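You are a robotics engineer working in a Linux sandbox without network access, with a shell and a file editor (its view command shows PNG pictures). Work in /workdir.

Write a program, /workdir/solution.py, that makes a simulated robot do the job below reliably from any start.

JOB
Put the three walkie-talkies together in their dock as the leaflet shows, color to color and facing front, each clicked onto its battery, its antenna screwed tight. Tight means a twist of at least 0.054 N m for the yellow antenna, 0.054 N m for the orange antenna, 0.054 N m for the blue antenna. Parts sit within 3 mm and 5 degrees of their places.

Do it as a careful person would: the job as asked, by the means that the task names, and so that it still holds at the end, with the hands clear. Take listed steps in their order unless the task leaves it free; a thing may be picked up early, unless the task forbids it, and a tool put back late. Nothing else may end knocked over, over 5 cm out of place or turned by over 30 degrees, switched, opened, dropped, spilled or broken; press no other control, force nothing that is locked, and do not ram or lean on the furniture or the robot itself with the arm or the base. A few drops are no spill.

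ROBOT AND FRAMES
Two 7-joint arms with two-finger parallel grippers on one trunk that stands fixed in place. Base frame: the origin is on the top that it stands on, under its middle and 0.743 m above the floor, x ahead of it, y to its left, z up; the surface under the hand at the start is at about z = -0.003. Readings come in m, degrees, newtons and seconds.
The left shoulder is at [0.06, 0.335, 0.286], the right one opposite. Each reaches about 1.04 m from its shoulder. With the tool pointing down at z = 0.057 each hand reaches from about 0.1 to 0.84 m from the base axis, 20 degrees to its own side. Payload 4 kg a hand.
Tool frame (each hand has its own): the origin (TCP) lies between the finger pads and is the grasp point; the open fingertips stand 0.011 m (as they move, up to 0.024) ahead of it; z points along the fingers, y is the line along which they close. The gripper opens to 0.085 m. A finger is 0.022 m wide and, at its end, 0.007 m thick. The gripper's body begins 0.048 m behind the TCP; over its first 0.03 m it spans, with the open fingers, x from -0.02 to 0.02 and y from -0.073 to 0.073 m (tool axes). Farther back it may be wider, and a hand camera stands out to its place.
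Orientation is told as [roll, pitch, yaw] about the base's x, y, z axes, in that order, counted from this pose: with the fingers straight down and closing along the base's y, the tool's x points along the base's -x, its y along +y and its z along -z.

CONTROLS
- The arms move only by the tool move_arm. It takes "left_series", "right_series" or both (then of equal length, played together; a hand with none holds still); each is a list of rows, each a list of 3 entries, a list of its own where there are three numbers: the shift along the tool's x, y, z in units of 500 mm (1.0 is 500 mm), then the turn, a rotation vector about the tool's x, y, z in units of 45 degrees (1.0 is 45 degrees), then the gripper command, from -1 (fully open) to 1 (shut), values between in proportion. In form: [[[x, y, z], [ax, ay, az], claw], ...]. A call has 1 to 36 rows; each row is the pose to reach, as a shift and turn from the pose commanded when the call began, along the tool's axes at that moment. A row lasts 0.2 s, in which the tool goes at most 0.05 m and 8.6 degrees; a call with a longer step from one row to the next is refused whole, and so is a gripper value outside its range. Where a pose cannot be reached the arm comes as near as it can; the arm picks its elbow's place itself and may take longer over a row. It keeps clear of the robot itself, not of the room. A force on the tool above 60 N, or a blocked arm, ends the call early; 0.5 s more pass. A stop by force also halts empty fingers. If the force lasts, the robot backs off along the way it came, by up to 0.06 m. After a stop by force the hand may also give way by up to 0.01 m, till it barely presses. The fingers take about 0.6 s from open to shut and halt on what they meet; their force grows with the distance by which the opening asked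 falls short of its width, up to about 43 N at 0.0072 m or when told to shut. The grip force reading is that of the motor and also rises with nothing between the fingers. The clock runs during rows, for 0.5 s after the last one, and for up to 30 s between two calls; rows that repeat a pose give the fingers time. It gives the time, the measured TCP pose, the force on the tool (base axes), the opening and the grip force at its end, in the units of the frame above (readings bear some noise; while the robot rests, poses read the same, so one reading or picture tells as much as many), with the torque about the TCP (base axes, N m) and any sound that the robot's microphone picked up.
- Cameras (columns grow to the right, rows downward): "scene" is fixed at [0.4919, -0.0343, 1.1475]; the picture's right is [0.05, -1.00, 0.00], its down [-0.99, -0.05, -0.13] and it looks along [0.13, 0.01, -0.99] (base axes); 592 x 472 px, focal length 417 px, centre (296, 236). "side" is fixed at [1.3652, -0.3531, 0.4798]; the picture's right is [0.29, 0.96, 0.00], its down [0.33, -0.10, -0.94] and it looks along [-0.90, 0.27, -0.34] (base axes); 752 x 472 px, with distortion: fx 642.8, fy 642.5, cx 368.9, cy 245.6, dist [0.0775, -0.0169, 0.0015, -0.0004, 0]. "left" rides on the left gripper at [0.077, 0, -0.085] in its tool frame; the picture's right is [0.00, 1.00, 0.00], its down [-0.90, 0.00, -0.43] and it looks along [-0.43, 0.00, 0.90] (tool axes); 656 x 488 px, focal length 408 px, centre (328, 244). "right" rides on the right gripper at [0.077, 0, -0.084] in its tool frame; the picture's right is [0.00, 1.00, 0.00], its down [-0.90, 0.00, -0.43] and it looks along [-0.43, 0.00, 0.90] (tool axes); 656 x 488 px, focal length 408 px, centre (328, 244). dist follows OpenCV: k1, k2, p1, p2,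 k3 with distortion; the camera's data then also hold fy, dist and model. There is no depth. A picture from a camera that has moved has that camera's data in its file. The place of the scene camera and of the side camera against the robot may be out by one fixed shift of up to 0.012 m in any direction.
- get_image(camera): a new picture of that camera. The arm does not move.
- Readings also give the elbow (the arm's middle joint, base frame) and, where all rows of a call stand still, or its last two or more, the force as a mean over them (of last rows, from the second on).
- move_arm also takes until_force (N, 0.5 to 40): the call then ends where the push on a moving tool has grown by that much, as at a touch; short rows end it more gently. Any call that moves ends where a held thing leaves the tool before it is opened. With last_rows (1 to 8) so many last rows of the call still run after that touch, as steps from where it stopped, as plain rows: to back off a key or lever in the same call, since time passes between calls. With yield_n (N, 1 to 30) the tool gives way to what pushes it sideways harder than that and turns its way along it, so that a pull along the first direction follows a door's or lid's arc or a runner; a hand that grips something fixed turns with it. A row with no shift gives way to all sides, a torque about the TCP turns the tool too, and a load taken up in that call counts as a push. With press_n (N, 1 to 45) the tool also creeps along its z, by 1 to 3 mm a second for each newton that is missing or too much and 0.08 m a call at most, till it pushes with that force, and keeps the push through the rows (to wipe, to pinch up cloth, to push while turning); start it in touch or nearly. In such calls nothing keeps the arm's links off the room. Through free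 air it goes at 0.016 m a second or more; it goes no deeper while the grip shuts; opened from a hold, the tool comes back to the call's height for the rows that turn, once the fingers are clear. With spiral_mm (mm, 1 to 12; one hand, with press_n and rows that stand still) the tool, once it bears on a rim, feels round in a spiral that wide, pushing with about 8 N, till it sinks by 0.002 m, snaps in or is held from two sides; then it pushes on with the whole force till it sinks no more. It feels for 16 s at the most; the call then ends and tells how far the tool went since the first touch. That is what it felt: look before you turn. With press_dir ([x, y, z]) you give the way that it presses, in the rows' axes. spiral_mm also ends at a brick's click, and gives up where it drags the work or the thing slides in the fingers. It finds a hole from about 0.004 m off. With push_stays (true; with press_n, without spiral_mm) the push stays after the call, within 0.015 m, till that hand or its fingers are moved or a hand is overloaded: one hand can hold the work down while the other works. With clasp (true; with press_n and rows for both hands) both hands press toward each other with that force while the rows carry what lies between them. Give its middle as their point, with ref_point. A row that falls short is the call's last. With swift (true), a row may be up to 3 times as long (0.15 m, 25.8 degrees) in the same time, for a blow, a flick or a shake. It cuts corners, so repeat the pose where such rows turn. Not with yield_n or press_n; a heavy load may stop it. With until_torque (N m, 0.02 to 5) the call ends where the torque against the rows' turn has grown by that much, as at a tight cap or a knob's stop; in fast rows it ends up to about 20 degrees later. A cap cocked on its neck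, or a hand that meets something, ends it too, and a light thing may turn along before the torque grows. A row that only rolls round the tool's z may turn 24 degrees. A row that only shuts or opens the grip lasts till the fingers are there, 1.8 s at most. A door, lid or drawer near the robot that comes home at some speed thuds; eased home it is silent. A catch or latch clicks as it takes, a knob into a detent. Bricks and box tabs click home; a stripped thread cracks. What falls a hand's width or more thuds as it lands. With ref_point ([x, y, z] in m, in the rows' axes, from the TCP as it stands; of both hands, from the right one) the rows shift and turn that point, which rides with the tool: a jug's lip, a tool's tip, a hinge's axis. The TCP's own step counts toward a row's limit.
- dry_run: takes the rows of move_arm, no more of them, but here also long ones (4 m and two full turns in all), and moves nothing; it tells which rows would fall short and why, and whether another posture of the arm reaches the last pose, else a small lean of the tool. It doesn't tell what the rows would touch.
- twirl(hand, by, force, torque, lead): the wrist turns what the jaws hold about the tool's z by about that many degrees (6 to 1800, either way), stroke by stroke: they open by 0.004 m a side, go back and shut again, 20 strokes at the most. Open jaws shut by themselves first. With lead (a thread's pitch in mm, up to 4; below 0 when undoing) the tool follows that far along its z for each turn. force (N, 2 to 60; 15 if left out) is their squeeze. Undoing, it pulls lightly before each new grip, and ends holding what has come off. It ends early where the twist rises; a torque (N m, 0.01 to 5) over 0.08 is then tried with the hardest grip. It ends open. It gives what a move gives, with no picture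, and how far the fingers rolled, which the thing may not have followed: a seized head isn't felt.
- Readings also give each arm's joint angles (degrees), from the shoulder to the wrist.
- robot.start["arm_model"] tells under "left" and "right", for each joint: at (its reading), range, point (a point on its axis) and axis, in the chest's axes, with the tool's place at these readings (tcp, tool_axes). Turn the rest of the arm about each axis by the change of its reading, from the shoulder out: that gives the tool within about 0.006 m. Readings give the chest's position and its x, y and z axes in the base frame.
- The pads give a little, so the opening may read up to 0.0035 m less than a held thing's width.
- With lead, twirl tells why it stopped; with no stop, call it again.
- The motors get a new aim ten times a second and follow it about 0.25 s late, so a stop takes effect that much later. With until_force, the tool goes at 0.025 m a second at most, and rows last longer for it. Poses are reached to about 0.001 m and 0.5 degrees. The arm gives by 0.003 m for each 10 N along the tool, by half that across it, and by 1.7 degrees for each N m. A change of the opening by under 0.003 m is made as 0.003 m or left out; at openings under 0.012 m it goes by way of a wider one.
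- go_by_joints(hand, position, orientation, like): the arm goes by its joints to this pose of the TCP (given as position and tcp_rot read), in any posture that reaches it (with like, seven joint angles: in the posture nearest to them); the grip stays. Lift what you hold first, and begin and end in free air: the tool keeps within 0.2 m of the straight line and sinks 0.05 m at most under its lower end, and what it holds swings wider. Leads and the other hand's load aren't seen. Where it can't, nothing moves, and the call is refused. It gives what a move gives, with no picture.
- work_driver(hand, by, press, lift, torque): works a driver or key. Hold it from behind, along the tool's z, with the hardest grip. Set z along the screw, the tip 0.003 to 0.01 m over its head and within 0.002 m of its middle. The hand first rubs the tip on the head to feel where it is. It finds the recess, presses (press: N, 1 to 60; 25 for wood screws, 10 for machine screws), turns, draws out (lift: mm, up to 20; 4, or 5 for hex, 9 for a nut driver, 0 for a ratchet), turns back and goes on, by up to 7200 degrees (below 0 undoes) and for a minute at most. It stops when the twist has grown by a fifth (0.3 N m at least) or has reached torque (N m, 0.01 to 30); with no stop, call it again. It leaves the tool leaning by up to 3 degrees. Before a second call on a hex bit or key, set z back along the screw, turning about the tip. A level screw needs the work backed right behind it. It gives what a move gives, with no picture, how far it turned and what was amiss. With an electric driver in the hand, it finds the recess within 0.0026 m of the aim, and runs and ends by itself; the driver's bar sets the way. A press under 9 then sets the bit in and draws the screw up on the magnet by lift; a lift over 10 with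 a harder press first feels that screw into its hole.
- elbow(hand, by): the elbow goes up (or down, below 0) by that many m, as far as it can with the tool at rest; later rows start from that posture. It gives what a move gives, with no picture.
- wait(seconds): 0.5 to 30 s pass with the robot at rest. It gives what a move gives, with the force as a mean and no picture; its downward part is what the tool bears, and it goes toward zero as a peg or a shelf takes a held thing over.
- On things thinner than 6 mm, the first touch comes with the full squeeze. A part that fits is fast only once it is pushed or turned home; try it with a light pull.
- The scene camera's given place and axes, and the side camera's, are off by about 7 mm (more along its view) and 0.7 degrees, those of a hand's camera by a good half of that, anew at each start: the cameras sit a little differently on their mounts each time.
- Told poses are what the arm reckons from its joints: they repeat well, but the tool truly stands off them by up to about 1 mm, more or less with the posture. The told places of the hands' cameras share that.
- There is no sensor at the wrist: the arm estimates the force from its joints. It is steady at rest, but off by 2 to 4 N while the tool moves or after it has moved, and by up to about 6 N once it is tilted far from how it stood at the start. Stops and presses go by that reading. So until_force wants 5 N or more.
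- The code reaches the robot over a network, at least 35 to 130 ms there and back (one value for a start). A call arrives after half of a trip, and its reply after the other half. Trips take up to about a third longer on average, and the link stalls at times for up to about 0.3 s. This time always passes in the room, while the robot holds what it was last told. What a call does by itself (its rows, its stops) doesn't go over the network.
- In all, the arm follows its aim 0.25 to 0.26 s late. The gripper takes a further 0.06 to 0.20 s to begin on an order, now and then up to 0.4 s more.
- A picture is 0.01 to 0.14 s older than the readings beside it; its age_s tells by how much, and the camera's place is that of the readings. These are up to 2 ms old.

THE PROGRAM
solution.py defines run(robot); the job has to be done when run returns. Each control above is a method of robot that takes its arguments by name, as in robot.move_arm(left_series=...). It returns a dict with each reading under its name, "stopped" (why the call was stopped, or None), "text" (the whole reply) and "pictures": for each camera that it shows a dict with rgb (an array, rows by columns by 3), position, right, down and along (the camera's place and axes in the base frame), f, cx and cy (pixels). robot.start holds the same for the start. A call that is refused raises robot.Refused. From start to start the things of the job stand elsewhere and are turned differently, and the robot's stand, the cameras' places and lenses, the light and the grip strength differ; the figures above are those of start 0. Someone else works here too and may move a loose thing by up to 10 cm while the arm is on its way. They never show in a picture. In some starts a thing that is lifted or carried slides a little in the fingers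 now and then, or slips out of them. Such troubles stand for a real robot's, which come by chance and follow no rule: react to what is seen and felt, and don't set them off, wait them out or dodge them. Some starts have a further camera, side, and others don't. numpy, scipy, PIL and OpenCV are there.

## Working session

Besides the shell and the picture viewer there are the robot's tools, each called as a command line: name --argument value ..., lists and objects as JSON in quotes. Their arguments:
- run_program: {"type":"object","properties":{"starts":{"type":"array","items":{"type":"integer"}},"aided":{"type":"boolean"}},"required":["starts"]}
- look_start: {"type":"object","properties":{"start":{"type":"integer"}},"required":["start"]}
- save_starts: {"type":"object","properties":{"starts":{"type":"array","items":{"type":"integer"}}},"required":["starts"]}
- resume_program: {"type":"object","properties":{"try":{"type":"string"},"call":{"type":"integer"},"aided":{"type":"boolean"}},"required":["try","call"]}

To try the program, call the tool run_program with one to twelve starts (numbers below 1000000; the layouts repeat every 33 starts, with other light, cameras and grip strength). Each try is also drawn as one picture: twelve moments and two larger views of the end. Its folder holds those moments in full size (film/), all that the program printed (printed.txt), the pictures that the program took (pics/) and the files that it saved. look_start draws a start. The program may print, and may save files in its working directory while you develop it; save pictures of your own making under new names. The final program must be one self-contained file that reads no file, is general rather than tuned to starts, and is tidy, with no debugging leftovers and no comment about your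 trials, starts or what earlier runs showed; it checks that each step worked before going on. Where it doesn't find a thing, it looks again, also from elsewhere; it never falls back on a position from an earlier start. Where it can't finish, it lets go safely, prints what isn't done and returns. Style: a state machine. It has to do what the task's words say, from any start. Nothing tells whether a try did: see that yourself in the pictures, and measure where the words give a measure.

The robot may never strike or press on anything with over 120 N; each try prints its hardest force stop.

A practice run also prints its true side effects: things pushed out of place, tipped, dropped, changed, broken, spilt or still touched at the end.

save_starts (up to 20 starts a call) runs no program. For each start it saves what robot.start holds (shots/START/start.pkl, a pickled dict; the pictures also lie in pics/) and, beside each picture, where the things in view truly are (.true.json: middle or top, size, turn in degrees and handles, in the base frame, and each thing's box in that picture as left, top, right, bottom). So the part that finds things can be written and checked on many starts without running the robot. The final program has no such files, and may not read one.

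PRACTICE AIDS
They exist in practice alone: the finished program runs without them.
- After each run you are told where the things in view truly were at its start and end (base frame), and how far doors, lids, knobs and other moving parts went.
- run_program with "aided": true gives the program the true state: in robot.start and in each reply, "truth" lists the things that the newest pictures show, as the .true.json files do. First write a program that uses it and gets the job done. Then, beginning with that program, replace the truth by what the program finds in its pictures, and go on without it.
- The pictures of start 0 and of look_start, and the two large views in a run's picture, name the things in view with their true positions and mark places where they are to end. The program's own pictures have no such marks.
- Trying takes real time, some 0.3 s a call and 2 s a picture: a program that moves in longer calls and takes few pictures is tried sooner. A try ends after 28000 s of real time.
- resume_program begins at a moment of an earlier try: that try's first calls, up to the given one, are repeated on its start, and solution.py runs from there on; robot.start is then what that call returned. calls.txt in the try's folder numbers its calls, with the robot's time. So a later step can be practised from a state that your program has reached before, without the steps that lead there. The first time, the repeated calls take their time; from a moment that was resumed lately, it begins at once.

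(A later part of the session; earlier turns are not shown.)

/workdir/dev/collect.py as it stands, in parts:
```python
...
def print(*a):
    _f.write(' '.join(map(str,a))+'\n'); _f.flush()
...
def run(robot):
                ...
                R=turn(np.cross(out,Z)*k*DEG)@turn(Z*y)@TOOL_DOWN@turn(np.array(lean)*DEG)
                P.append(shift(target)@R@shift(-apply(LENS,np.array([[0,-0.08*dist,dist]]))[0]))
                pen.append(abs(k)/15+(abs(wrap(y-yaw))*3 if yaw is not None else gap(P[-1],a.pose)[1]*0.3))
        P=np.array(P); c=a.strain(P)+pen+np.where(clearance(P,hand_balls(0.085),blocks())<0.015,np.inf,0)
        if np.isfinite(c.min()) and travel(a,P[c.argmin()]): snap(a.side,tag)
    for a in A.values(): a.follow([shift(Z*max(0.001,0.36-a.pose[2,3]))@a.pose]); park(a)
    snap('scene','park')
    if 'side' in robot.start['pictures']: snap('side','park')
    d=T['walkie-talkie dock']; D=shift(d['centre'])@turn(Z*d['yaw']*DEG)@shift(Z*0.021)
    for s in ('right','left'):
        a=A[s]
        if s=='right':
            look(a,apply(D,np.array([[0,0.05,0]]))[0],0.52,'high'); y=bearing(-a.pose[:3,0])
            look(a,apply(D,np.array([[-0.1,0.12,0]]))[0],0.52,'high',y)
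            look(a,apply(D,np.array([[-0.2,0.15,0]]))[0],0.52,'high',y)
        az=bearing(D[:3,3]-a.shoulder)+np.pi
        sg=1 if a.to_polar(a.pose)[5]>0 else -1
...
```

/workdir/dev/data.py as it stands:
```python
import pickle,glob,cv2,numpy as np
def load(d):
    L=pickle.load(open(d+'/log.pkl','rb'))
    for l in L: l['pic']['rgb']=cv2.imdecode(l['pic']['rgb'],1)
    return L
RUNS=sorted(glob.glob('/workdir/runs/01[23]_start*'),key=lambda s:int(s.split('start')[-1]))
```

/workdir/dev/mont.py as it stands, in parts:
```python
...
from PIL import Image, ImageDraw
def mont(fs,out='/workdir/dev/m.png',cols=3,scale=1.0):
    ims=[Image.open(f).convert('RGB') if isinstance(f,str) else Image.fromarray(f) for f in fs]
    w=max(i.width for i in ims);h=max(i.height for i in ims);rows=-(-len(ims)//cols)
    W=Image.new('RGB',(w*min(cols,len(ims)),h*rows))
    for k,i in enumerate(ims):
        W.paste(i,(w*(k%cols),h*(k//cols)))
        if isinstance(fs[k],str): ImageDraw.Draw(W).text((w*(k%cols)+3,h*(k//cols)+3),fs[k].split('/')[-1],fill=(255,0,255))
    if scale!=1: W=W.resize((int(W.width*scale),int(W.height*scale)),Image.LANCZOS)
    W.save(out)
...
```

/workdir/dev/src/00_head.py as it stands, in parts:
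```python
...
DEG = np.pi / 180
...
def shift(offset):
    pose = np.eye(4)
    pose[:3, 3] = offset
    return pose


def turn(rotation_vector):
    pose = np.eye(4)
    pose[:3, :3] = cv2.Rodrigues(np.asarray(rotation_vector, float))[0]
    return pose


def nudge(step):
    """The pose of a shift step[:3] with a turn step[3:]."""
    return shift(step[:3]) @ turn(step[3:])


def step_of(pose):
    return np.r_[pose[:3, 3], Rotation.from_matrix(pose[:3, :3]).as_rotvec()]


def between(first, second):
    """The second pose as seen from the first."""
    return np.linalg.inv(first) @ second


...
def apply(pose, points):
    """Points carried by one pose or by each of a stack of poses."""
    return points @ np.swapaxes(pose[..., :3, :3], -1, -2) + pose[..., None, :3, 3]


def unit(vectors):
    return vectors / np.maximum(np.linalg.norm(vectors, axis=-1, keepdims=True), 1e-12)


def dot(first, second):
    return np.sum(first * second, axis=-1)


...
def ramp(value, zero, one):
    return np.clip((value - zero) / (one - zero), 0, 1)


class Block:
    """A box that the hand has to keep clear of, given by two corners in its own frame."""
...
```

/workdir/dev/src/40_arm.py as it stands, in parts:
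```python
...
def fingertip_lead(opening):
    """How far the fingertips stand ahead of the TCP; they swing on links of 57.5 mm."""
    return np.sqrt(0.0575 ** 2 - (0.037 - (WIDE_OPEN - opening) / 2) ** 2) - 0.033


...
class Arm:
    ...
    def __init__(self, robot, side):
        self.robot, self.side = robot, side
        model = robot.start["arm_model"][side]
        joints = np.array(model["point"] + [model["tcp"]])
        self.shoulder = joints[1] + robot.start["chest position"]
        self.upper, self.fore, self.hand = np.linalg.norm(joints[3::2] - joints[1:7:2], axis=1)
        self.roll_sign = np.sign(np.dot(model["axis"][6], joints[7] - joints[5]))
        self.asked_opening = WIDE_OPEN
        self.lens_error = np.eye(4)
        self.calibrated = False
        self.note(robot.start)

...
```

```bash
cd /workdir; cat > dev/src/10_shapes.py <<'E'


# ---------------------------------------------------------------- shapes
# Every part has its origin in the middle of its foot, z up and its front toward -y.
# The dock's origin is the middle of its top.

COLOURS = ("yellow", "orange", "blue")
KINDS = ("battery", "radio", "antenna")
POCKET_X = {"yellow": -0.088, "orange": 0.0, "blue": 0.088}
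DOCK_HALF, DOCK_HEIGHT, POCKET_DEPTH = (0.134, 0.05), 0.042, 0.028
HALF_WIDTH, HALF_DEPTH = 0.027, 0.016
BATTERY_HEIGHT, PLUG_HEIGHT = 0.058, 0.008
RADIO_HEIGHT, KNOB_HEIGHT, STUD_X, STUD_HEIGHT = 0.082, 0.010, -0.015, 0.009
SLEEVE_RADIUS, SLEEVE_HEIGHT, ANTENNA_HEIGHT = 0.0075, 0.040, 0.075
TRAY_FLOOR, TRAY_RIM = 0.004, 0.016

# A convex piece. Its finish is a colour, "paint" (the part's own colour), "dark", "hole" or
# "other". It sits on the face of the part's first piece that has the normal `facing`.
Piece = namedtuple("Piece", "corners finish facing")


def box(x, y, z, finish, facing=None, rounding=0.0):
    corners = np.array(list(itertools.product(x, y, z)), float)
    if rounding:
        outward = np.sign(corners - corners.mean(0))[:, None]
        octant = unit(np.array(list(itertools.product((0.0, 1.0), repeat=3))[1:]))
        corners = (corners[:, None] + outward * rounding * (octant - 1)).reshape(-1, 3)
    return Piece(corners, finish, facing)


def cylinder(x, rings, finish, facing=None):
    angles = np.arange(20) * np.pi / 10
    return Piece(np.array([(x + radius * np.cos(a), radius * np.sin(a), z)
                           for z, radius in rings for a in angles]), finish, facing)


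def span(half, middle=0.0):
    return middle - half, middle + half


SHAPES = {
    "battery": [
        box(span(HALF_WIDTH), span(HALF_DEPTH), (0, BATTERY_HEIGHT), "paint", rounding=0.002),
        box(span(0.018), span(0.008), (BATTERY_HEIGHT, BATTERY_HEIGHT + PLUG_HEIGHT), "dark", Z),
        box(span(0.022), [-HALF_DEPTH], (0.032, 0.053), "other", -Y)],
    "radio": [
        box(span(HALF_WIDTH), span(HALF_DEPTH), (0, RADIO_HEIGHT), "paint", rounding=0.002),
        cylinder(0.017, [(RADIO_HEIGHT, 0.0065), (RADIO_HEIGHT + KNOB_HEIGHT, 0.0065)], "dark", Z),
        cylinder(STUD_X, [(RADIO_HEIGHT, 0.003), (RADIO_HEIGHT + STUD_HEIGHT, 0.003)], "brass", Z),
        box(span(0.021), [-HALF_DEPTH], (0.008, 0.074), "other", -Y),
        box([-HALF_WIDTH], span(0.007), (0.037, 0.063), "dark", -X)],
    "antenna": [
        cylinder(0, [(0, SLEEVE_RADIUS), (SLEEVE_HEIGHT, SLEEVE_RADIUS)], "paint"),
        cylinder(0, [(SLEEVE_HEIGHT, 0.0055), (ANTENNA_HEIGHT - 0.003, 0.005), (ANTENNA_HEIGHT, 0.003)], "dark", Z)],
    "dock": [box(span(DOCK_HALF[0]), span(DOCK_HALF[1]), (-DOCK_HEIGHT, 0), "grey", rounding=0.004)]
    + [box(span(0.028, x), span(0.017), [0], "dark", Z) for x in POCKET_X.values()]
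    + [box(span(0.03, x), span(0.009, -0.033), [0], colour, Z) for colour, x in POCKET_X.items()],
}


class Thing:
    """A part or the dock. What lies lower than `sunk_to` is hidden in a pocket or holder."""

    def __init__(self, kind, colour=None, pose=None, sunk_to=-np.inf):
        self.kind, self.colour, self.pose, self.sunk_to = kind, colour, pose, sunk_to
        self.pieces = SHAPES[kind]
        corners = np.vstack([piece.corners for piece in self.pieces])
        self.low, self.high = corners.min(0), corners.max(0)
        self.core = self.pieces[0].corners.mean(0)

    def __str__(self):
        return f"{self.colour} {self.kind}"

    def at(self, pose):
        return Thing(self.kind, self.colour, pose, self.sunk_to)

    @property
    def middle(self):
        return apply(self.pose, self.core[None])[0]

    def block(self):
        return Block(self.pose, self.low, self.high)
E
cat > dev/src/20_vision.py <<'E'


# ---------------------------------------------------------------- pictures

HUES = {"yellow": (49, 14), "orange": (18, 12), "blue": (218, 20)}
FINGERS = 255


def camera_pose(picture):
    axes = np.column_stack([picture["right"], picture["down"], picture["along"]])
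    return shift(picture["position"]) @ turn(Rotation.from_matrix(axes).as_rotvec())


def fill(canvas, outline, value):
    cv2.fillConvexPoly(canvas, np.round(outline * 8).astype(np.int32), value, shift=3)


def sample(image, pixels, how=cv2.INTER_LINEAR):
    pixels = np.asarray(pixels, np.float32)
    return cv2.remap(image, pixels[..., 0], pixels[..., 1], how, borderMode=cv2.BORDER_REPLICATE)


class View:
    """One picture, white-balanced, with maps of where the three colours and dark things are."""

    def __init__(self, picture, arm=None):
        self.arm, self.told = arm, camera_pose(picture)
        self.focal, self.centre = picture["f"], np.array([picture["cx"], picture["cy"]]) - 0.5
        rgb = np.asarray(picture["rgb"])
        if "dist" in picture:
            lens = np.array([[self.focal, 0, picture["cx"]], [0, self.focal, picture["cy"]], Z])
            rgb = cv2.undistort(rgb, lens, np.asarray(picture["dist"], float))
        self.size = np.array(rgb.shape[1::-1])
        self.grey = cv2.cvtColor(rgb, cv2.COLOR_RGB2GRAY)
        self.rgb = cv2.GaussianBlur(rgb.astype(np.float32) / 255, (0, 0), 0.8) + 0.002
        self.fingers = np.zeros(rgb.shape[:2], np.uint8)
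        self.balance(self.mask_fingers() if arm else np.ones(3))
        self.map_colours()

    @property
    def pose(self):
        return self.told @ self.arm.lens_error if self.arm else self.told

    def project(self, points, pose=None):
        pose = self.pose if pose is None else pose
        local = (points - pose[:3, 3]) @ pose[:3, :3]
        return self.centre + self.focal * local[..., :2] / np.maximum(local[..., 2:], 0.01)

    def rays(self, pixels):
        flat = (np.asarray(pixels) - self.centre) / self.focal
        return unit(np.insert(flat, 2, 1.0, axis=-1)) @ self.pose[:3, :3].T

    def on_level(self, pixels, height):
        rays, eye = self.rays(pixels), self.pose[:3, 3]
        return eye + rays * (height - eye[2]) / np.minimum(rays[..., 2:], -0.05)

    def shows(self, pixels, margin=2):
        inside = ((pixels > margin) & (pixels < self.size - 1 - margin)).all(-1)
        column, row = np.moveaxis(np.clip(pixels, 0, self.size - 1).round().astype(int), -1, 0)
        return inside & (self.fingers[row, column] == 0)

    def mask_fingers(self):
        """Mark the fingers, and return the colour of their grey pads as a first white."""
        tip, pad = fingertip_lead(self.arm.opening), self.arm.opening / 2
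        sections = [(0.011, pad, pad + 0.007, tip), (0.011, pad, pad + 0.014, tip - 0.013),
                    (0.011, pad, pad + 0.016, tip - 0.038), (0.016, pad, pad + 0.031, tip - 0.041),
                    (0.02, pad - 0.002, pad + 0.032, tip - 0.055), (0.02, 0.006, pad / 3 + 0.06, -0.075)]
        greys = []
        for side in (-1, 1):
            for pair in zip(sections, sections[1:]):
                corners = np.array([(x, side * y, z) for half, inner, outer, z in pair
                                    for x in (-half, half) for y in (inner, outer)])
                pixels = self.project(apply(self.arm.pose, corners))
                fill(self.fingers, cv2.convexHull(np.float32(pixels)), FINGERS)
            face = box(np.array([0.011]), side * (pad + np.linspace(0.002, 0.0045, 3)),
                       tip - np.linspace(0.02, 0.034, 8), "grey").corners
            greys.extend(sample(self.rgb, self.project(apply(self.arm.pose, face))[None])[0])
        self.fingers = cv2.dilate(self.fingers, np.ones((9, 9), np.uint8))
        return np.median(greys, axis=0) * [0.94, 1, 1.09]

    def balance(self, white):
        pixels = self.rgb[::4, ::4][self.fingers[::4, ::4] == 0]
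        pixels = np.log(pixels[(pixels.min(1) > 0.15) & (pixels.max(1) < 0.95)])
        casts, cast = pixels - pixels.mean(1, keepdims=True), np.log(white) - np.log(white).mean()
        for _ in range(3):
            near = casts[np.linalg.norm(casts - cast, axis=1) < 0.1]
            if len(near) > 600:
                cast = np.median(near, axis=0)
        self.rgb /= np.exp(cast).astype(np.float32)

    def map_colours(self):
        hue, purity, self.light = cv2.split(cv2.cvtColor(self.rgb, cv2.COLOR_RGB2HSV))
        lit = ramp(self.light, 0.08, 0.16)
        wooden = ((hue < 65) & (purity > 0.2) & (purity < 0.66) & (self.light > 0.3)
                  & (self.fingers == 0))[::3, ::3]
        unlike_top = 1.0
        if wooden.mean() > 0.08:
            top_hue, top_purity = np.median(hue[::3, ::3][wooden]), np.median(purity[::3, ::3][wooden])
            unlike_top = ramp(np.hypot((hue - top_hue) / 70, np.maximum(purity - top_purity, 0)), 0.1, 0.22)
        self.paint = {}
        for colour, (middle, half) in HUES.items():
            off = np.abs((hue - middle + 180) % 360 - 180)
            strong = ramp(purity, 0.3, 0.5) if colour == "blue" else ramp(purity, 0.35, 0.6) * unlike_top
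            self.paint[colour] = np.float32(ramp(off, half + 4, half) * strong * lit)


Outline = namedtuple("Outline", "thing finish corners pixels")


def draw(view, things):
    """The outlines of the things' pieces, far to near, and a picture of their numbers (from 1)."""
    camera, outlines = view.pose, []
    eye = camera[:3, 3]
    for thing in sorted(things, key=lambda t: (t.kind != "dock", -np.linalg.norm(t.middle - eye))):
        if (thing.middle - eye) @ camera[:3, 2] < 0.04:
            continue
        local_eye = between(thing.pose, camera)[:3, 3]
        body, *fittings = thing.pieces
        sides = [(local_eye - piece.corners[0]) @ piece.facing > 0 for piece in fittings]
        for piece in ([p for p, near in zip(fittings, sides) if not near and len(p.corners) > 4]
                      + [body] + [p for p, near in zip(fittings, sides) if near]):
            corners = np.maximum(piece.corners, [-1, -1, thing.sunk_to - thing.pose[2, 3]])
            pixels = view.project(apply(thing.pose, corners), camera)
            hull = cv2.convexHull(np.float32(pixels), returnPoints=False)[:, 0]
            finish = thing.colour if piece.finish == "paint" else piece.finish
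            outlines.append(Outline(thing, finish, corners[hull], pixels[hull]))
    numbers = np.zeros_like(view.fingers)
    for number, outline in enumerate(outlines, 1):
        fill(numbers, outline.pixels, number)
    return outlines, numbers | view.fingers


Edges = namedtuple("Edges", "points normals targets weights")


def edge_points(view, thing, others):
    """Points along the thing's visible edges, with their outward normals and both finishes."""
    outlines, numbers = draw(view, [thing, *others])
    finishes = np.full(256, "other", dtype="<U6")
    finishes[1:len(outlines) + 1] = [outline.finish for outline in outlines]
    found = []
    for number, outline in enumerate(outlines, 1):
        if outline.thing is not thing:
            continue
        sides = np.roll(outline.pixels, -1, 0) - outline.pixels
        lengths = np.linalg.norm(sides, axis=1)
        ends = np.cumsum(lengths)
        along = np.arange(0.01, ends[-1], max(4.0, ends[-1] / 200))
        side = np.searchsorted(ends, along)
        share = (1 - (ends[side] - along) / lengths[side])[:, None]
        points = outline.corners[side] * (1 - share) + np.roll(outline.corners, -1, 0)[side] * share
        found.append((points, unit(sides[side, ::-1] * [1, -1]), np.full(len(side), number)))
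    if not found:
        return np.zeros((0, 3)), np.zeros((0, 2)), finishes[:0], finishes[:0]
    points, normals, own = map(np.concatenate, zip(*found))
    pixels = view.project(apply(thing.pose, points))
    inner, outer = sample(numbers, [pixels - 2 * normals, pixels + 2.5 * normals], cv2.INTER_NEAREST)
    keep = view.shows(pixels, 4) & (inner == own) & (outer != FINGERS) & (
        (finishes[outer] != finishes[own]) | (outer == 0))
    return points[keep], normals[keep], finishes[own[keep]], finishes[outer[keep]]


def match_edges(view, thing, others, reach):
    """Where each edge point is found in the picture, within `reach` pixels along its normal."""
    points, normals, inner, outer = edge_points(view, thing, others)
    if len(points) < 6:
        return Edges(points[:0], normals[:0], np.zeros(0), np.zeros(0))
    pixels = view.project(apply(thing.pose, points))
    offsets = np.arange(-reach - 3, reach + 4)
    probes = pixels[:, None] + normals[:, None] * offsets[:, None]
    rgb, light = sample(view.rgb, probes), sample(view.light, probes)
    step = np.linalg.norm(rgb[:, 3:-1] - rgb[:, 1:-3], axis=-1)
    fitting = ramp(light[:, 4:] / light[:, :-4], 1.0, 1.4)
    for colour in set(COLOURS) & (set(inner) | set(outer)):
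        paint = sample(view.paint[colour], probes) * np.sqrt(light / light.max(1, keepdims=True))
        fall = paint[:, :-4] - paint[:, 4:]
        fitting[outer == colour] = ramp(-fall[outer == colour], -0.05, 0.4)
        fitting[inner == colour] = ramp(fall[inner == colour], -0.05, 0.4)
    peaks = (step[:, 1:-1] >= step[:, :-2]) & (step[:, 1:-1] > step[:, 2:])
    strength = (step / (step + 0.06) * fitting * view.shows(probes[:, 2:-2]))[:, 1:-1] * peaks
    offsets, rows = offsets[3:-3], np.arange(len(points))

    expected = np.zeros(len(points))
    if reach > 6:
        shifts = np.array(list(itertools.product(offsets[::2], repeat=2)))
        moved = shifts[np.hypot(*shifts.T) <= reach] @ normals.T
        support = cv2.dilate(np.float32(strength), np.ones((1, 5), np.uint8))
        votes = support[rows, moved.round().astype(int) + reach].sum(1)
        expected = moved[np.argmax(votes * (1 - 0.15 * np.abs(moved).max(1) / reach))]
    best = np.argmax(strength / (1 + ((offsets - expected[:, None]) / 4) ** 2), axis=1)
    before, at, after = (step[rows, best + i] for i in range(3))
    fine = np.clip(0.5 * (after - before) / np.maximum(2 * at - before - after, 1e-6), -0.5, 0.5)
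    return Edges(points, normals, dot(normals, pixels) + offsets[best] + fine, strength[rows, best])


def refine(thing, views, others, leeway, reaches=(10, 4, 3), axes=None, lens_leeway=None):
    """Move the thing until its edges meet those in the views; returns the share that do.

    `leeway` tells how far its middle may shift along, and it may turn about, the given axes (the
    base's if None). With `lens_leeway` the mounting error of the views' camera is fitted too.
    """
    pivot = np.eye(4) if axes is None else axes.copy()
    pivot[:3, 3] = thing.middle
    rest = between(pivot, thing.pose)
    scale = np.r_[leeway, np.zeros(6) if lens_leeway is None else lens_leeway]
    free, state = np.flatnonzero(scale), np.zeros(12)
    if lens_leeway is not None:
        state[6:] = step_of(views[0].arm.lens_error) / scale[6:]

    def errors(state):
        step = state * scale
        pose = pivot @ nudge(step[:6]) @ rest
        cameras = [view.pose if lens_leeway is None else view.told @ nudge(step[6:]) for view in views]
        return np.concatenate([dot(e.normals, view.project(apply(pose, e.points), camera)) - e.targets
                               for view, camera, e in zip(views, cameras, edges)])

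    for reach in reaches:
        edges = [match_edges(view, thing, others, reach) for view in views]
        trust = np.concatenate([e.weights for e in edges])
        if len(trust) == 0:
            return 0.0
        for tolerance in (reach / 2, reach / 4, 1.0):
            error = errors(state)
            slopes = np.array([errors(state + 0.01 * np.eye(12)[i]) - error for i in free]) / 0.01
            weighted = slopes * trust / (1 + (error / max(tolerance, 1.0)) ** 2) ** 2 / 4
            state[free] -= np.linalg.solve(weighted @ slopes.T + np.eye(len(free)),
                                           weighted @ error + state[free])
        thing.pose = pivot @ nudge((state * scale)[:6]) @ rest
        if lens_leeway is not None:
            views[0].arm.lens_error = nudge((state * scale)[6:])
    return float(np.mean((np.abs(errors(state)) < 1.6) & (trust > 0.2)))
E
cat > dev/off.py <<'E'
# offline helpers: from off import *
import sys,glob,types; sys.path.insert(0,'/workdir/dev')
src=''.join(open(f).read() for f in sorted(glob.glob('/workdir/dev/src/*.py')))
open('/tmp/sol_off.py','w').write(src); sys.path.insert(0,'/tmp')
import sol_off as S
from sol_off import *
from data import *; from mont import mont
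np.set_printoptions(precision=2,suppress=True,linewidth=170)
def views_of(L):
    A={s:types.SimpleNamespace(lens_error=np.eye(4),side=s,calibrated=False) for s in('left','right')}
    for l in L:
        a=A.get(l['cam'])
        if a: a.pose=l['tool']; a.opening=l['opening']; a.lens_error=l.get('lens',a.lens_error)
        l['v']=View(l['pic'],a)
    return A
def true_thing(T,name):
    t=T[name]; P=shift(t['centre'])@turn(Z*t['yaw']*DEG)
    if 'dock' in name: return Thing('dock',None,P@shift(Z*.021))
    col,k=name.split(); k='radio' if k.startswith('walk') else k
    if t['tilt']>45: P=P@turn(X*np.pi/2)
    th=Thing(k,col,P@shift(-Z*t['size'][2]/2))
    if k=='antenna' and th.pose[2,3]<0.02 and t['tilt']<10: th.sunk_to=th.pose[2,3]+0.012
    return th
NAMES=[f'{c} {k}' for k in('battery','walkie-talkie','antenna') for c in COLOURS]
def overlay(v,things,z=1,crop=None):
    im=np.uint8(np.clip(v.rgb*255,0,255)); im=cv2.resize(im,None,fx=z,fy=z,interpolation=cv2.INTER_CUBIC)
    c,_=cv2.findContours(v.fingers,cv2.RETR_LIST,cv2.CHAIN_APPROX_SIMPLE); cv2.drawContours(im,[k*z for k in c],-1,(255,0,255),1)
    for t in things:
        p,n,_,_=edge_points(v,t,[o for o in things if o is not t])
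        for q in v.project(apply(t.pose,p)): cv2.circle(im,tuple(np.round((q+.5)*z-.5).astype(int).tolist()),1,(0,255,0),-1)
    if crop is not None:
        c=((v.project(crop[0])+.5)*z).astype(int); r=crop[1]*z; im=cv2.getRectSubPix(im,(2*r,2*r),(float(c[0]),float(c[1])))
    return im
def calib(L,A):
    out={}
    for s in A:
        V=[l for l in L if l['cam']==s and l['tag']=='cal']
        if len(V)<3: continue
        d=true_thing(V[0]['T'],'walkie-talkie dock'); p0=d.pose.copy()
        q=refine(d,[l['v'] for l in V],[],[.01,.01,.01,0,0,.05],(16,8,4,3),lens_leeway=[.003,.003,.004,.006,.006,.006])
        out[s]=(d,q,step_of(between(p0,d.pose)))
    return out
E
python3 - <<'E'
import sys; sys.path.insert(0,'dev')
from off import *; import time
ims=[]
for d in RUNS:
    L=load(d); t=time.time(); A=views_of(L); t1=time.time()-t; t=time.time(); C=calib(L,A)
    for s,(D,q,e) in C.items(): print(d[-7:],s[0],round(q,2),e[:3]*1000,round(e[5]/DEG,2),step_of(A[s].lens_error)*[1000,1000,1000,1/DEG,1/DEG,1/DEG],round(t1,1),round(time.time()-t,1))
    if d.endswith(('t11','t24')):
        for l in [l for l in L if l['tag']=='near'][::1][:6]+[l for l in L if l['tag']=='cal'][4:5]*0:
            ims.append(overlay(l['v'],[C[l['cam']][0]]+[true_thing(l['T'],n) for n in NAMES]))
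mont(ims[:6],cols=3)
E
```

```text
_start2 l 0.99 [ 0.75 -0.52  0.96] -0.34 [ 0.8   0.59  1.32 -0.11 -0.44 -0.05] 0.5 0.2
_start2 r 0.93 [-0.36 -0.96 -0.96] -0.1 [-1.01 -1.51  5.73 -0.3  -0.08 -0.21] 0.5 0.2
_start5 l 0.9 [-0.7   0.78 -0.97] -0.49 [-4.08 -2.44 -6.12 -0.24  0.34  0.07] 0.4 0.2
_start5 r 0.99 [-0.29  0.19 -0.64] -0.31 [-0.64 -2.18  0.02  0.38 -0.15  0.07] 0.4 0.2
_start6 l 0.9 [ 1.12 -0.84 -1.96] 0.7 [-0.95  1.46  4.78 -0.03  0.39 -0.29] 0.4 0.2
_start6 r 0.96 [0.3  0.31 0.29] 0.97 [-0.68  3.04 -3.14 -0.44  0.14 -0.06] 0.4 0.2
_start8 l 0.95 [ 0.44 -0.27 -0.65] 0.57 [-0.74 -5.61 -6.65  0.43 -0.06  0.23] 0.4 0.2
_start8 r 0.97 [0.05 0.67 0.76] 0.86 [-1.27  4.63  2.37 -0.01 -0.13  0.07] 0.4 0.2
_start9 l 0.91 [-0.14 -0.11 -0.66] 0.26 [-0.97 -0.19 -3.59 -0.05 -0.36 -0.3 ] 0.4 0.2
_start9 r 0.93 [ 0.18 -0.07 -0.89] 0.47 [-0.83  1.92  8.05 -0.2  -0.33 -0.12] 0.4 0.2
start11 l 0.98 [-0.5  -0.46  0.41] 0.5 [ 0.69 -0.9   0.25 -0.24  0.46 -0.06] 0.4 0.2
start11 r 0.96 [ 0.12 -0.41  0.87] 0.55 [ 2.11  3.46 -2.2  -0.06  0.15 -0.16] 0.4 0.2
start12 l 0.96 [ 1.08 -1.65  0.56] 0.24 [-2.3   1.44 -2.74  0.01  0.4  -0.29] 0.4 0.2
start12 r 0.93 [ 0.49 -0.97  1.37] -0.09 [-0.23  1.   -3.93 -0.15  0.03 -0.57] 0.4 0.2
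start13 l 0.93 [-1.1  -0.39 -0.58] 0.09 [-0.7  -3.3   6.07 -0.51 -0.1  -0.18] 0.4 0.2
start13 r 0.98 [-0.61  0.1   0.13] -0.18 [ 1.08 -2.3   4.54 -0.05 -0.2   0.01] 0.4 0.2
start16 l 0.88 [-1.23 -0.47  0.02] 0.43 [-7.01 -1.74  0.4  -0.79 -0.14  0.  ] 0.4 0.2
start16 r 0.98 [0.   0.26 1.14] -0.3 [ 0.45  2.29 -0.24  0.06 -0.31 -0.14] 0.4 0.2
start24 l 0.98 [ 0.05 -0.65 -0.55] -0.18 [ 1.36 -3.56  2.07 -0.09  0.01  0.18] 0.5 0.2
start24 r 0.96 [-0.19 -0.25  0.19] -0.3 [ 4.24 -1.43 -7.19  0.18 -0.23 -0.06] 0.5 0.2
start25 l 0.86 [ 0.24 -0.55  0.84] -0.06 [-1.84 -0.87 12.2   0.55  0.11  0.19] 0.4 0.2
start25 r 0.99 [ 0.32 -0.2  -0.28] 0.2 [ 2.84  1.62 -6.85 -0.06  0.15  0.04] 0.4 0.2
start31 l 0.92 [0.89 0.3  0.35] -0.39 [-2.14 -1.53  3.91  0.1   0.28  0.06] 0.4 0.2
start31 r 0.96 [0.35 0.28 1.76] -0.44 [ 1.54  2.13  2.36 -0.11 -0.58  0.08] 0.4 0.2
start32 l 0.89 [-0.48  0.13 -0.57] 0.45 [-4.08  0.87  0.68  0.21  0.11 -0.05] 0.4 0.2
start32 r 0.83 [-0.3  -0.44  0.48] 0.24 [-2.62 -2.25 -2.52 -0.06 -0.27  0.08] 0.4 0.2
start33 l 0.89 [-0.28  0.56 -0.19] 0.31 [ 1.38  0.08  4.57 -0.32 -0.18 -0.08] 0.5 0.2
start33 r 0.96 [-0.34 -0.95  0.05] 0.37 [-4.15 -1.62  3.14 -0.15  0.02 -0.02] 0.5 0.2
```

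View /workdir/dev/m.png

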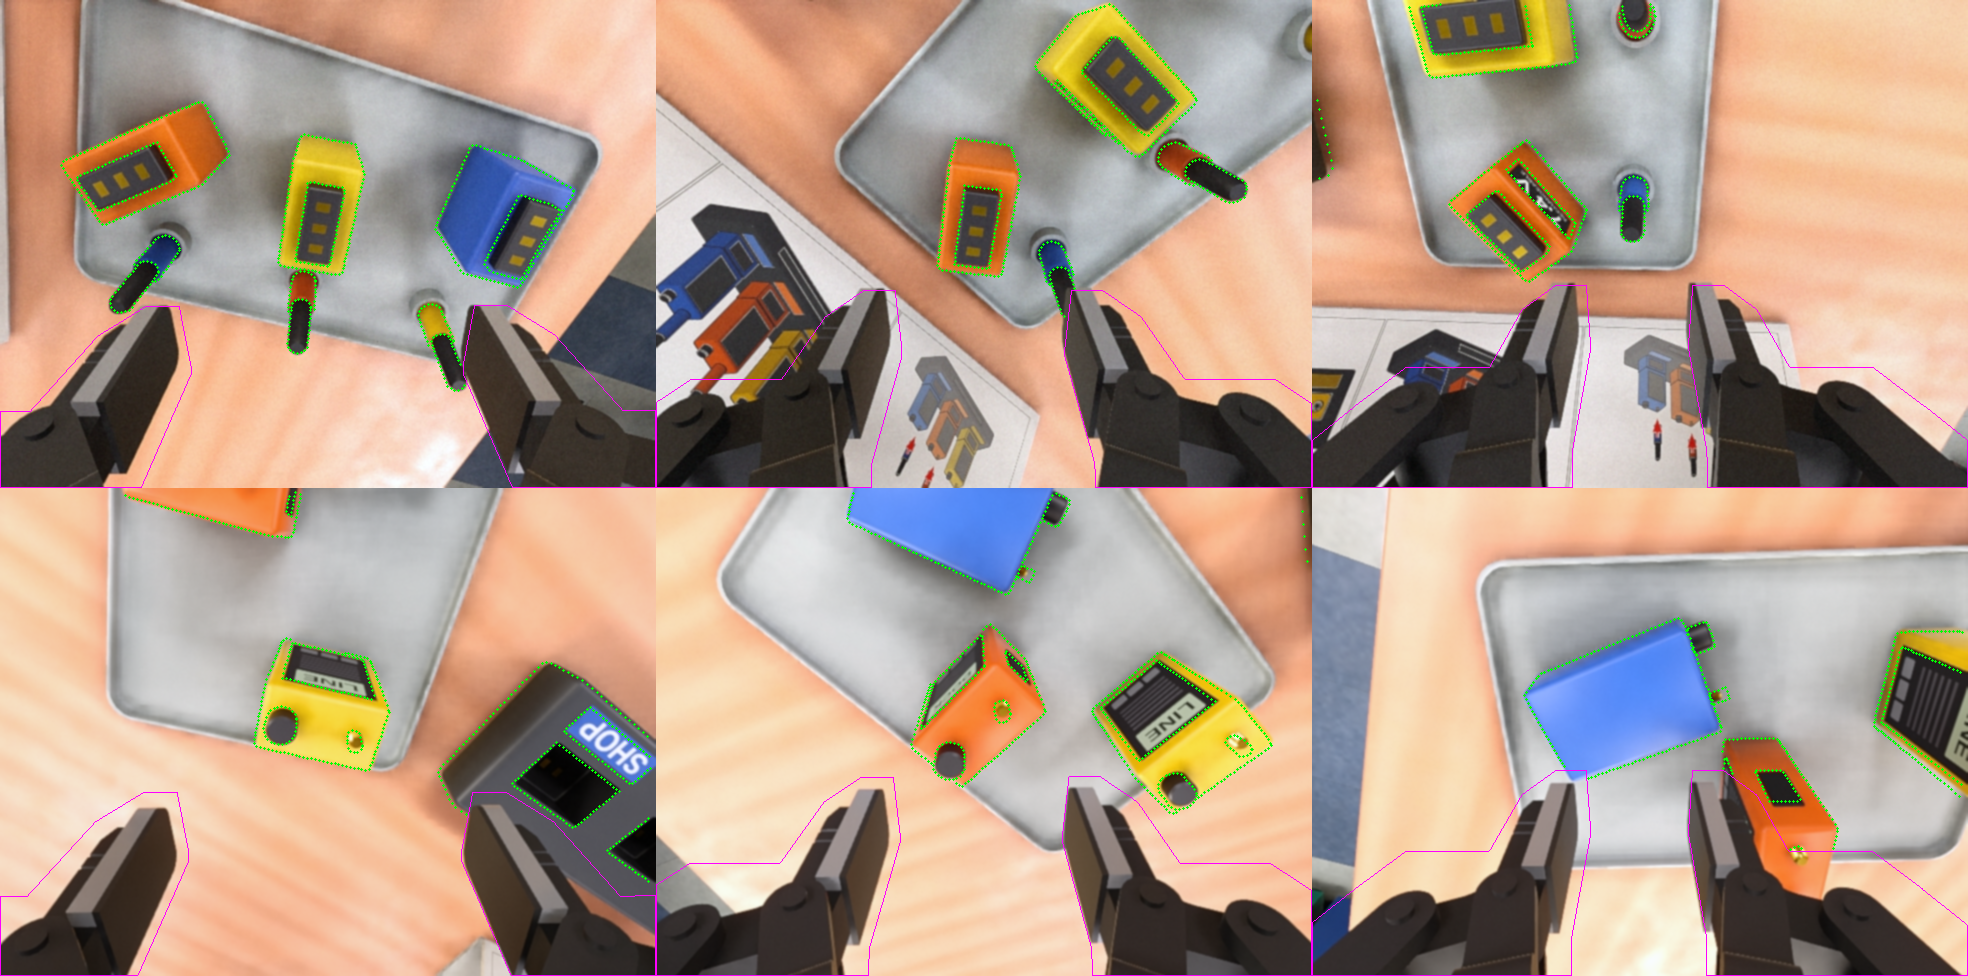

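```bash
cd /workdir && ls dev dev/src runs && cat dev/src/00_head.py dev/src/10_shapes.py
```

```text
dev:
base.py
collect.py
data.py
m.png
m0.png
m1.png
m2.png
mont.py
off.py
ortho.py
src
tab.py

dev/src:
00_head.py
10_shapes.py
20_vision.py
40_arm.py

runs:
002_start1
004_start0
005_start0
006_start0
007_start0
008_start0
009_start0
010_start0
011_start0
012_start11
012_start16
013_start12
013_start13
013_start2
013_start24
013_start25
013_start31
013_start32
013_start33
013_start5
013_start6
013_start8
013_start9
"""Assemble three walkie-talkies in their dock: batteries, then radios, then antennas.

Things are found by fitting their known shapes to the hand cameras' pictures. A planner picks
the arm and the grasp, and sets a part down on the way if it has to be stood up, turned or
handed over. The class Job at the end is the state machine that runs and checks the steps.

Lengths are in metres, angles in radians; a pose is a 4 x 4 matrix in the base frame.
"""
import itertools
from collections import Counter, namedtuple
from enum import Enum

import cv2
import numpy as np
from scipy.spatial.transform import Rotation

DEG = np.pi / 180
X, Y, Z = np.eye(3)
TOOL_DOWN = np.diag([-1.0, 1.0, -1.0, 1.0])


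class Setback(Exception):
    """A step did not work; the state machine decides how to go on."""


# ---------------------------------------------------------------- geometry

def shift(offset):
    pose = np.eye(4)
    pose[:3, 3] = offset
    return pose


def turn(rotation_vector):
    pose = np.eye(4)
    pose[:3, :3] = cv2.Rodrigues(np.asarray(rotation_vector, float))[0]
    return pose


def nudge(step):
    """The pose of a shift step[:3] with a turn step[3:]."""
    return shift(step[:3]) @ turn(step[3:])


def step_of(pose):
    return np.r_[pose[:3, 3], Rotation.from_matrix(pose[:3, :3]).as_rotvec()]


def between(first, second):
    """The second pose as seen from the first."""
    return np.linalg.inv(first) @ second


def gap(first, second):
    """Distance and angle between two poses."""
    step = step_of(between(first, second))
    return np.linalg.norm(step[:3]), np.linalg.norm(step[3:])


def apply(pose, points):
    """Points carried by one pose or by each of a stack of poses."""
    return points @ np.swapaxes(pose[..., :3, :3], -1, -2) + pose[..., None, :3, 3]


def unit(vectors):
    return vectors / np.maximum(np.linalg.norm(vectors, axis=-1, keepdims=True), 1e-12)


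def dot(first, second):
    return np.sum(first * second, axis=-1)


def wrap(angle):
    return (angle + np.pi) % (2 * np.pi) - np.pi


def bearing(vector):
    return np.arctan2(vector[..., 1], vector[..., 0])


def angle_about(axis, first, second):
    return np.arctan2(dot(axis, np.cross(first, second)), dot(first, second))


def ramp(value, zero, one):
    return np.clip((value - zero) / (one - zero), 0, 1)


class Block:
    """A box that the hand has to keep clear of, given by two corners in its own frame."""

    def __init__(self, pose, low, high):
        self.pose = pose @ shift(np.add(low, high) / 2)
        self.half = np.subtract(high, low) / 2

    def distance(self, points):
        beyond = np.abs((points - self.pose[:3, 3]) @ self.pose[:3, :3]) - self.half
        return np.linalg.norm(np.maximum(beyond, 0), axis=-1) + np.minimum(beyond.max(-1), 0)


def clearance(poses, balls, blocks):
    """For each pose, the least room between the blocks and balls (x, y, z, radius) riding on it."""
    centres = apply(poses, balls[:, :3])
    room = np.full(centres.shape[:-2], np.inf)
    for block in blocks:
        room = np.minimum(room, (block.distance(centres) - balls[:, 3]).min(-1))
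    return room


# ---------------------------------------------------------------- shapes
# Every part has its origin in the middle of its foot, z up and its front toward -y.
# The dock's origin is the middle of its top.

COLOURS = ("yellow", "orange", "blue")
KINDS = ("battery", "radio", "antenna")
POCKET_X = {"yellow": -0.088, "orange": 0.0, "blue": 0.088}
DOCK_HALF, DOCK_HEIGHT, POCKET_DEPTH = (0.134, 0.05), 0.042, 0.028
HALF_WIDTH, HALF_DEPTH = 0.027, 0.016
BATTERY_HEIGHT, PLUG_HEIGHT = 0.058, 0.008
RADIO_HEIGHT, KNOB_HEIGHT, STUD_X, STUD_HEIGHT = 0.082, 0.010, -0.015, 0.009
SLEEVE_RADIUS, SLEEVE_HEIGHT, ANTENNA_HEIGHT = 0.0075, 0.040, 0.075
TRAY_FLOOR, TRAY_RIM = 0.004, 0.016

# A convex piece. Its finish is a colour, "paint" (the part's own colour), "dark", "hole" or
# "other". It sits on the face of the part's first piece that has the normal `facing`.
Piece = namedtuple("Piece", "corners finish facing")


def box(x, y, z, finish, facing=None, rounding=0.0):
    corners = np.array(list(itertools.product(x, y, z)), float)
    if rounding:
        outward = np.sign(corners - corners.mean(0))[:, None]
        octant = unit(np.array(list(itertools.product((0.0, 1.0), repeat=3))[1:]))
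        corners = (corners[:, None] + outward * rounding * (octant - 1)).reshape(-1, 3)
    return Piece(corners, finish, facing)


def cylinder(x, rings, finish, facing=None):
    angles = np.arange(20) * np.pi / 10
    return Piece(np.array([(x + radius * np.cos(a), radius * np.sin(a), z)
                           for z, radius in rings for a in angles]), finish, facing)


def span(half, middle=0.0):
    return middle - half, middle + half


SHAPES = {
    "battery": [
        box(span(HALF_WIDTH), span(HALF_DEPTH), (0, BATTERY_HEIGHT), "paint", rounding=0.002),
        box(span(0.018), span(0.008), (BATTERY_HEIGHT, BATTERY_HEIGHT + PLUG_HEIGHT), "dark", Z),
        box(span(0.022), [-HALF_DEPTH], (0.032, 0.053), "other", -Y)],
    "radio": [
        box(span(HALF_WIDTH), span(HALF_DEPTH), (0, RADIO_HEIGHT), "paint", rounding=0.002),
        cylinder(0.017, [(RADIO_HEIGHT, 0.0065), (RADIO_HEIGHT + KNOB_HEIGHT, 0.0065)], "dark", Z),
        cylinder(STUD_X, [(RADIO_HEIGHT, 0.003), (RADIO_HEIGHT + STUD_HEIGHT, 0.003)], "brass", Z),
        box(span(0.021), [-HALF_DEPTH], (0.008, 0.074), "other", -Y),
        box([-HALF_WIDTH], span(0.007), (0.037, 0.063), "dark", -X)],
    "antenna": [
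        cylinder(0, [(0, SLEEVE_RADIUS), (SLEEVE_HEIGHT, SLEEVE_RADIUS)], "paint"),
        cylinder(0, [(SLEEVE_HEIGHT, 0.0055), (ANTENNA_HEIGHT - 0.003, 0.005), (ANTENNA_HEIGHT, 0.003)], "dark", Z)],
    "dock": [box(span(DOCK_HALF[0]), span(DOCK_HALF[1]), (-DOCK_HEIGHT, 0), "grey", rounding=0.004)]
    + [box(span(0.028, x), span(0.017), [0], "dark", Z) for x in POCKET_X.values()]
    + [box(span(0.03, x), span(0.009, -0.033), [0], colour, Z) for colour, x in POCKET_X.items()],
}


class Thing:
    """A part or the dock. What lies lower than `sunk_to` is hidden in a pocket or holder."""

    def __init__(self, kind, colour=None, pose=None, sunk_to=-np.inf):
        self.kind, self.colour, self.pose, self.sunk_to = kind, colour, pose, sunk_to
        self.pieces = SHAPES[kind]
        corners = np.vstack([piece.corners for piece in self.pieces])
        self.low, self.high = corners.min(0), corners.max(0)
        self.core = self.pieces[0].corners.mean(0)

    def __str__(self):
        return f"{self.colour} {self.kind}"

    def at(self, pose):
        return Thing(self.kind, self.colour, pose, self.sunk_to)

    @property
    def middle(self):
        return apply(self.pose, self.core[None])[0]

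    def block(self):
        return Block(self.pose, self.low, self.high)
```

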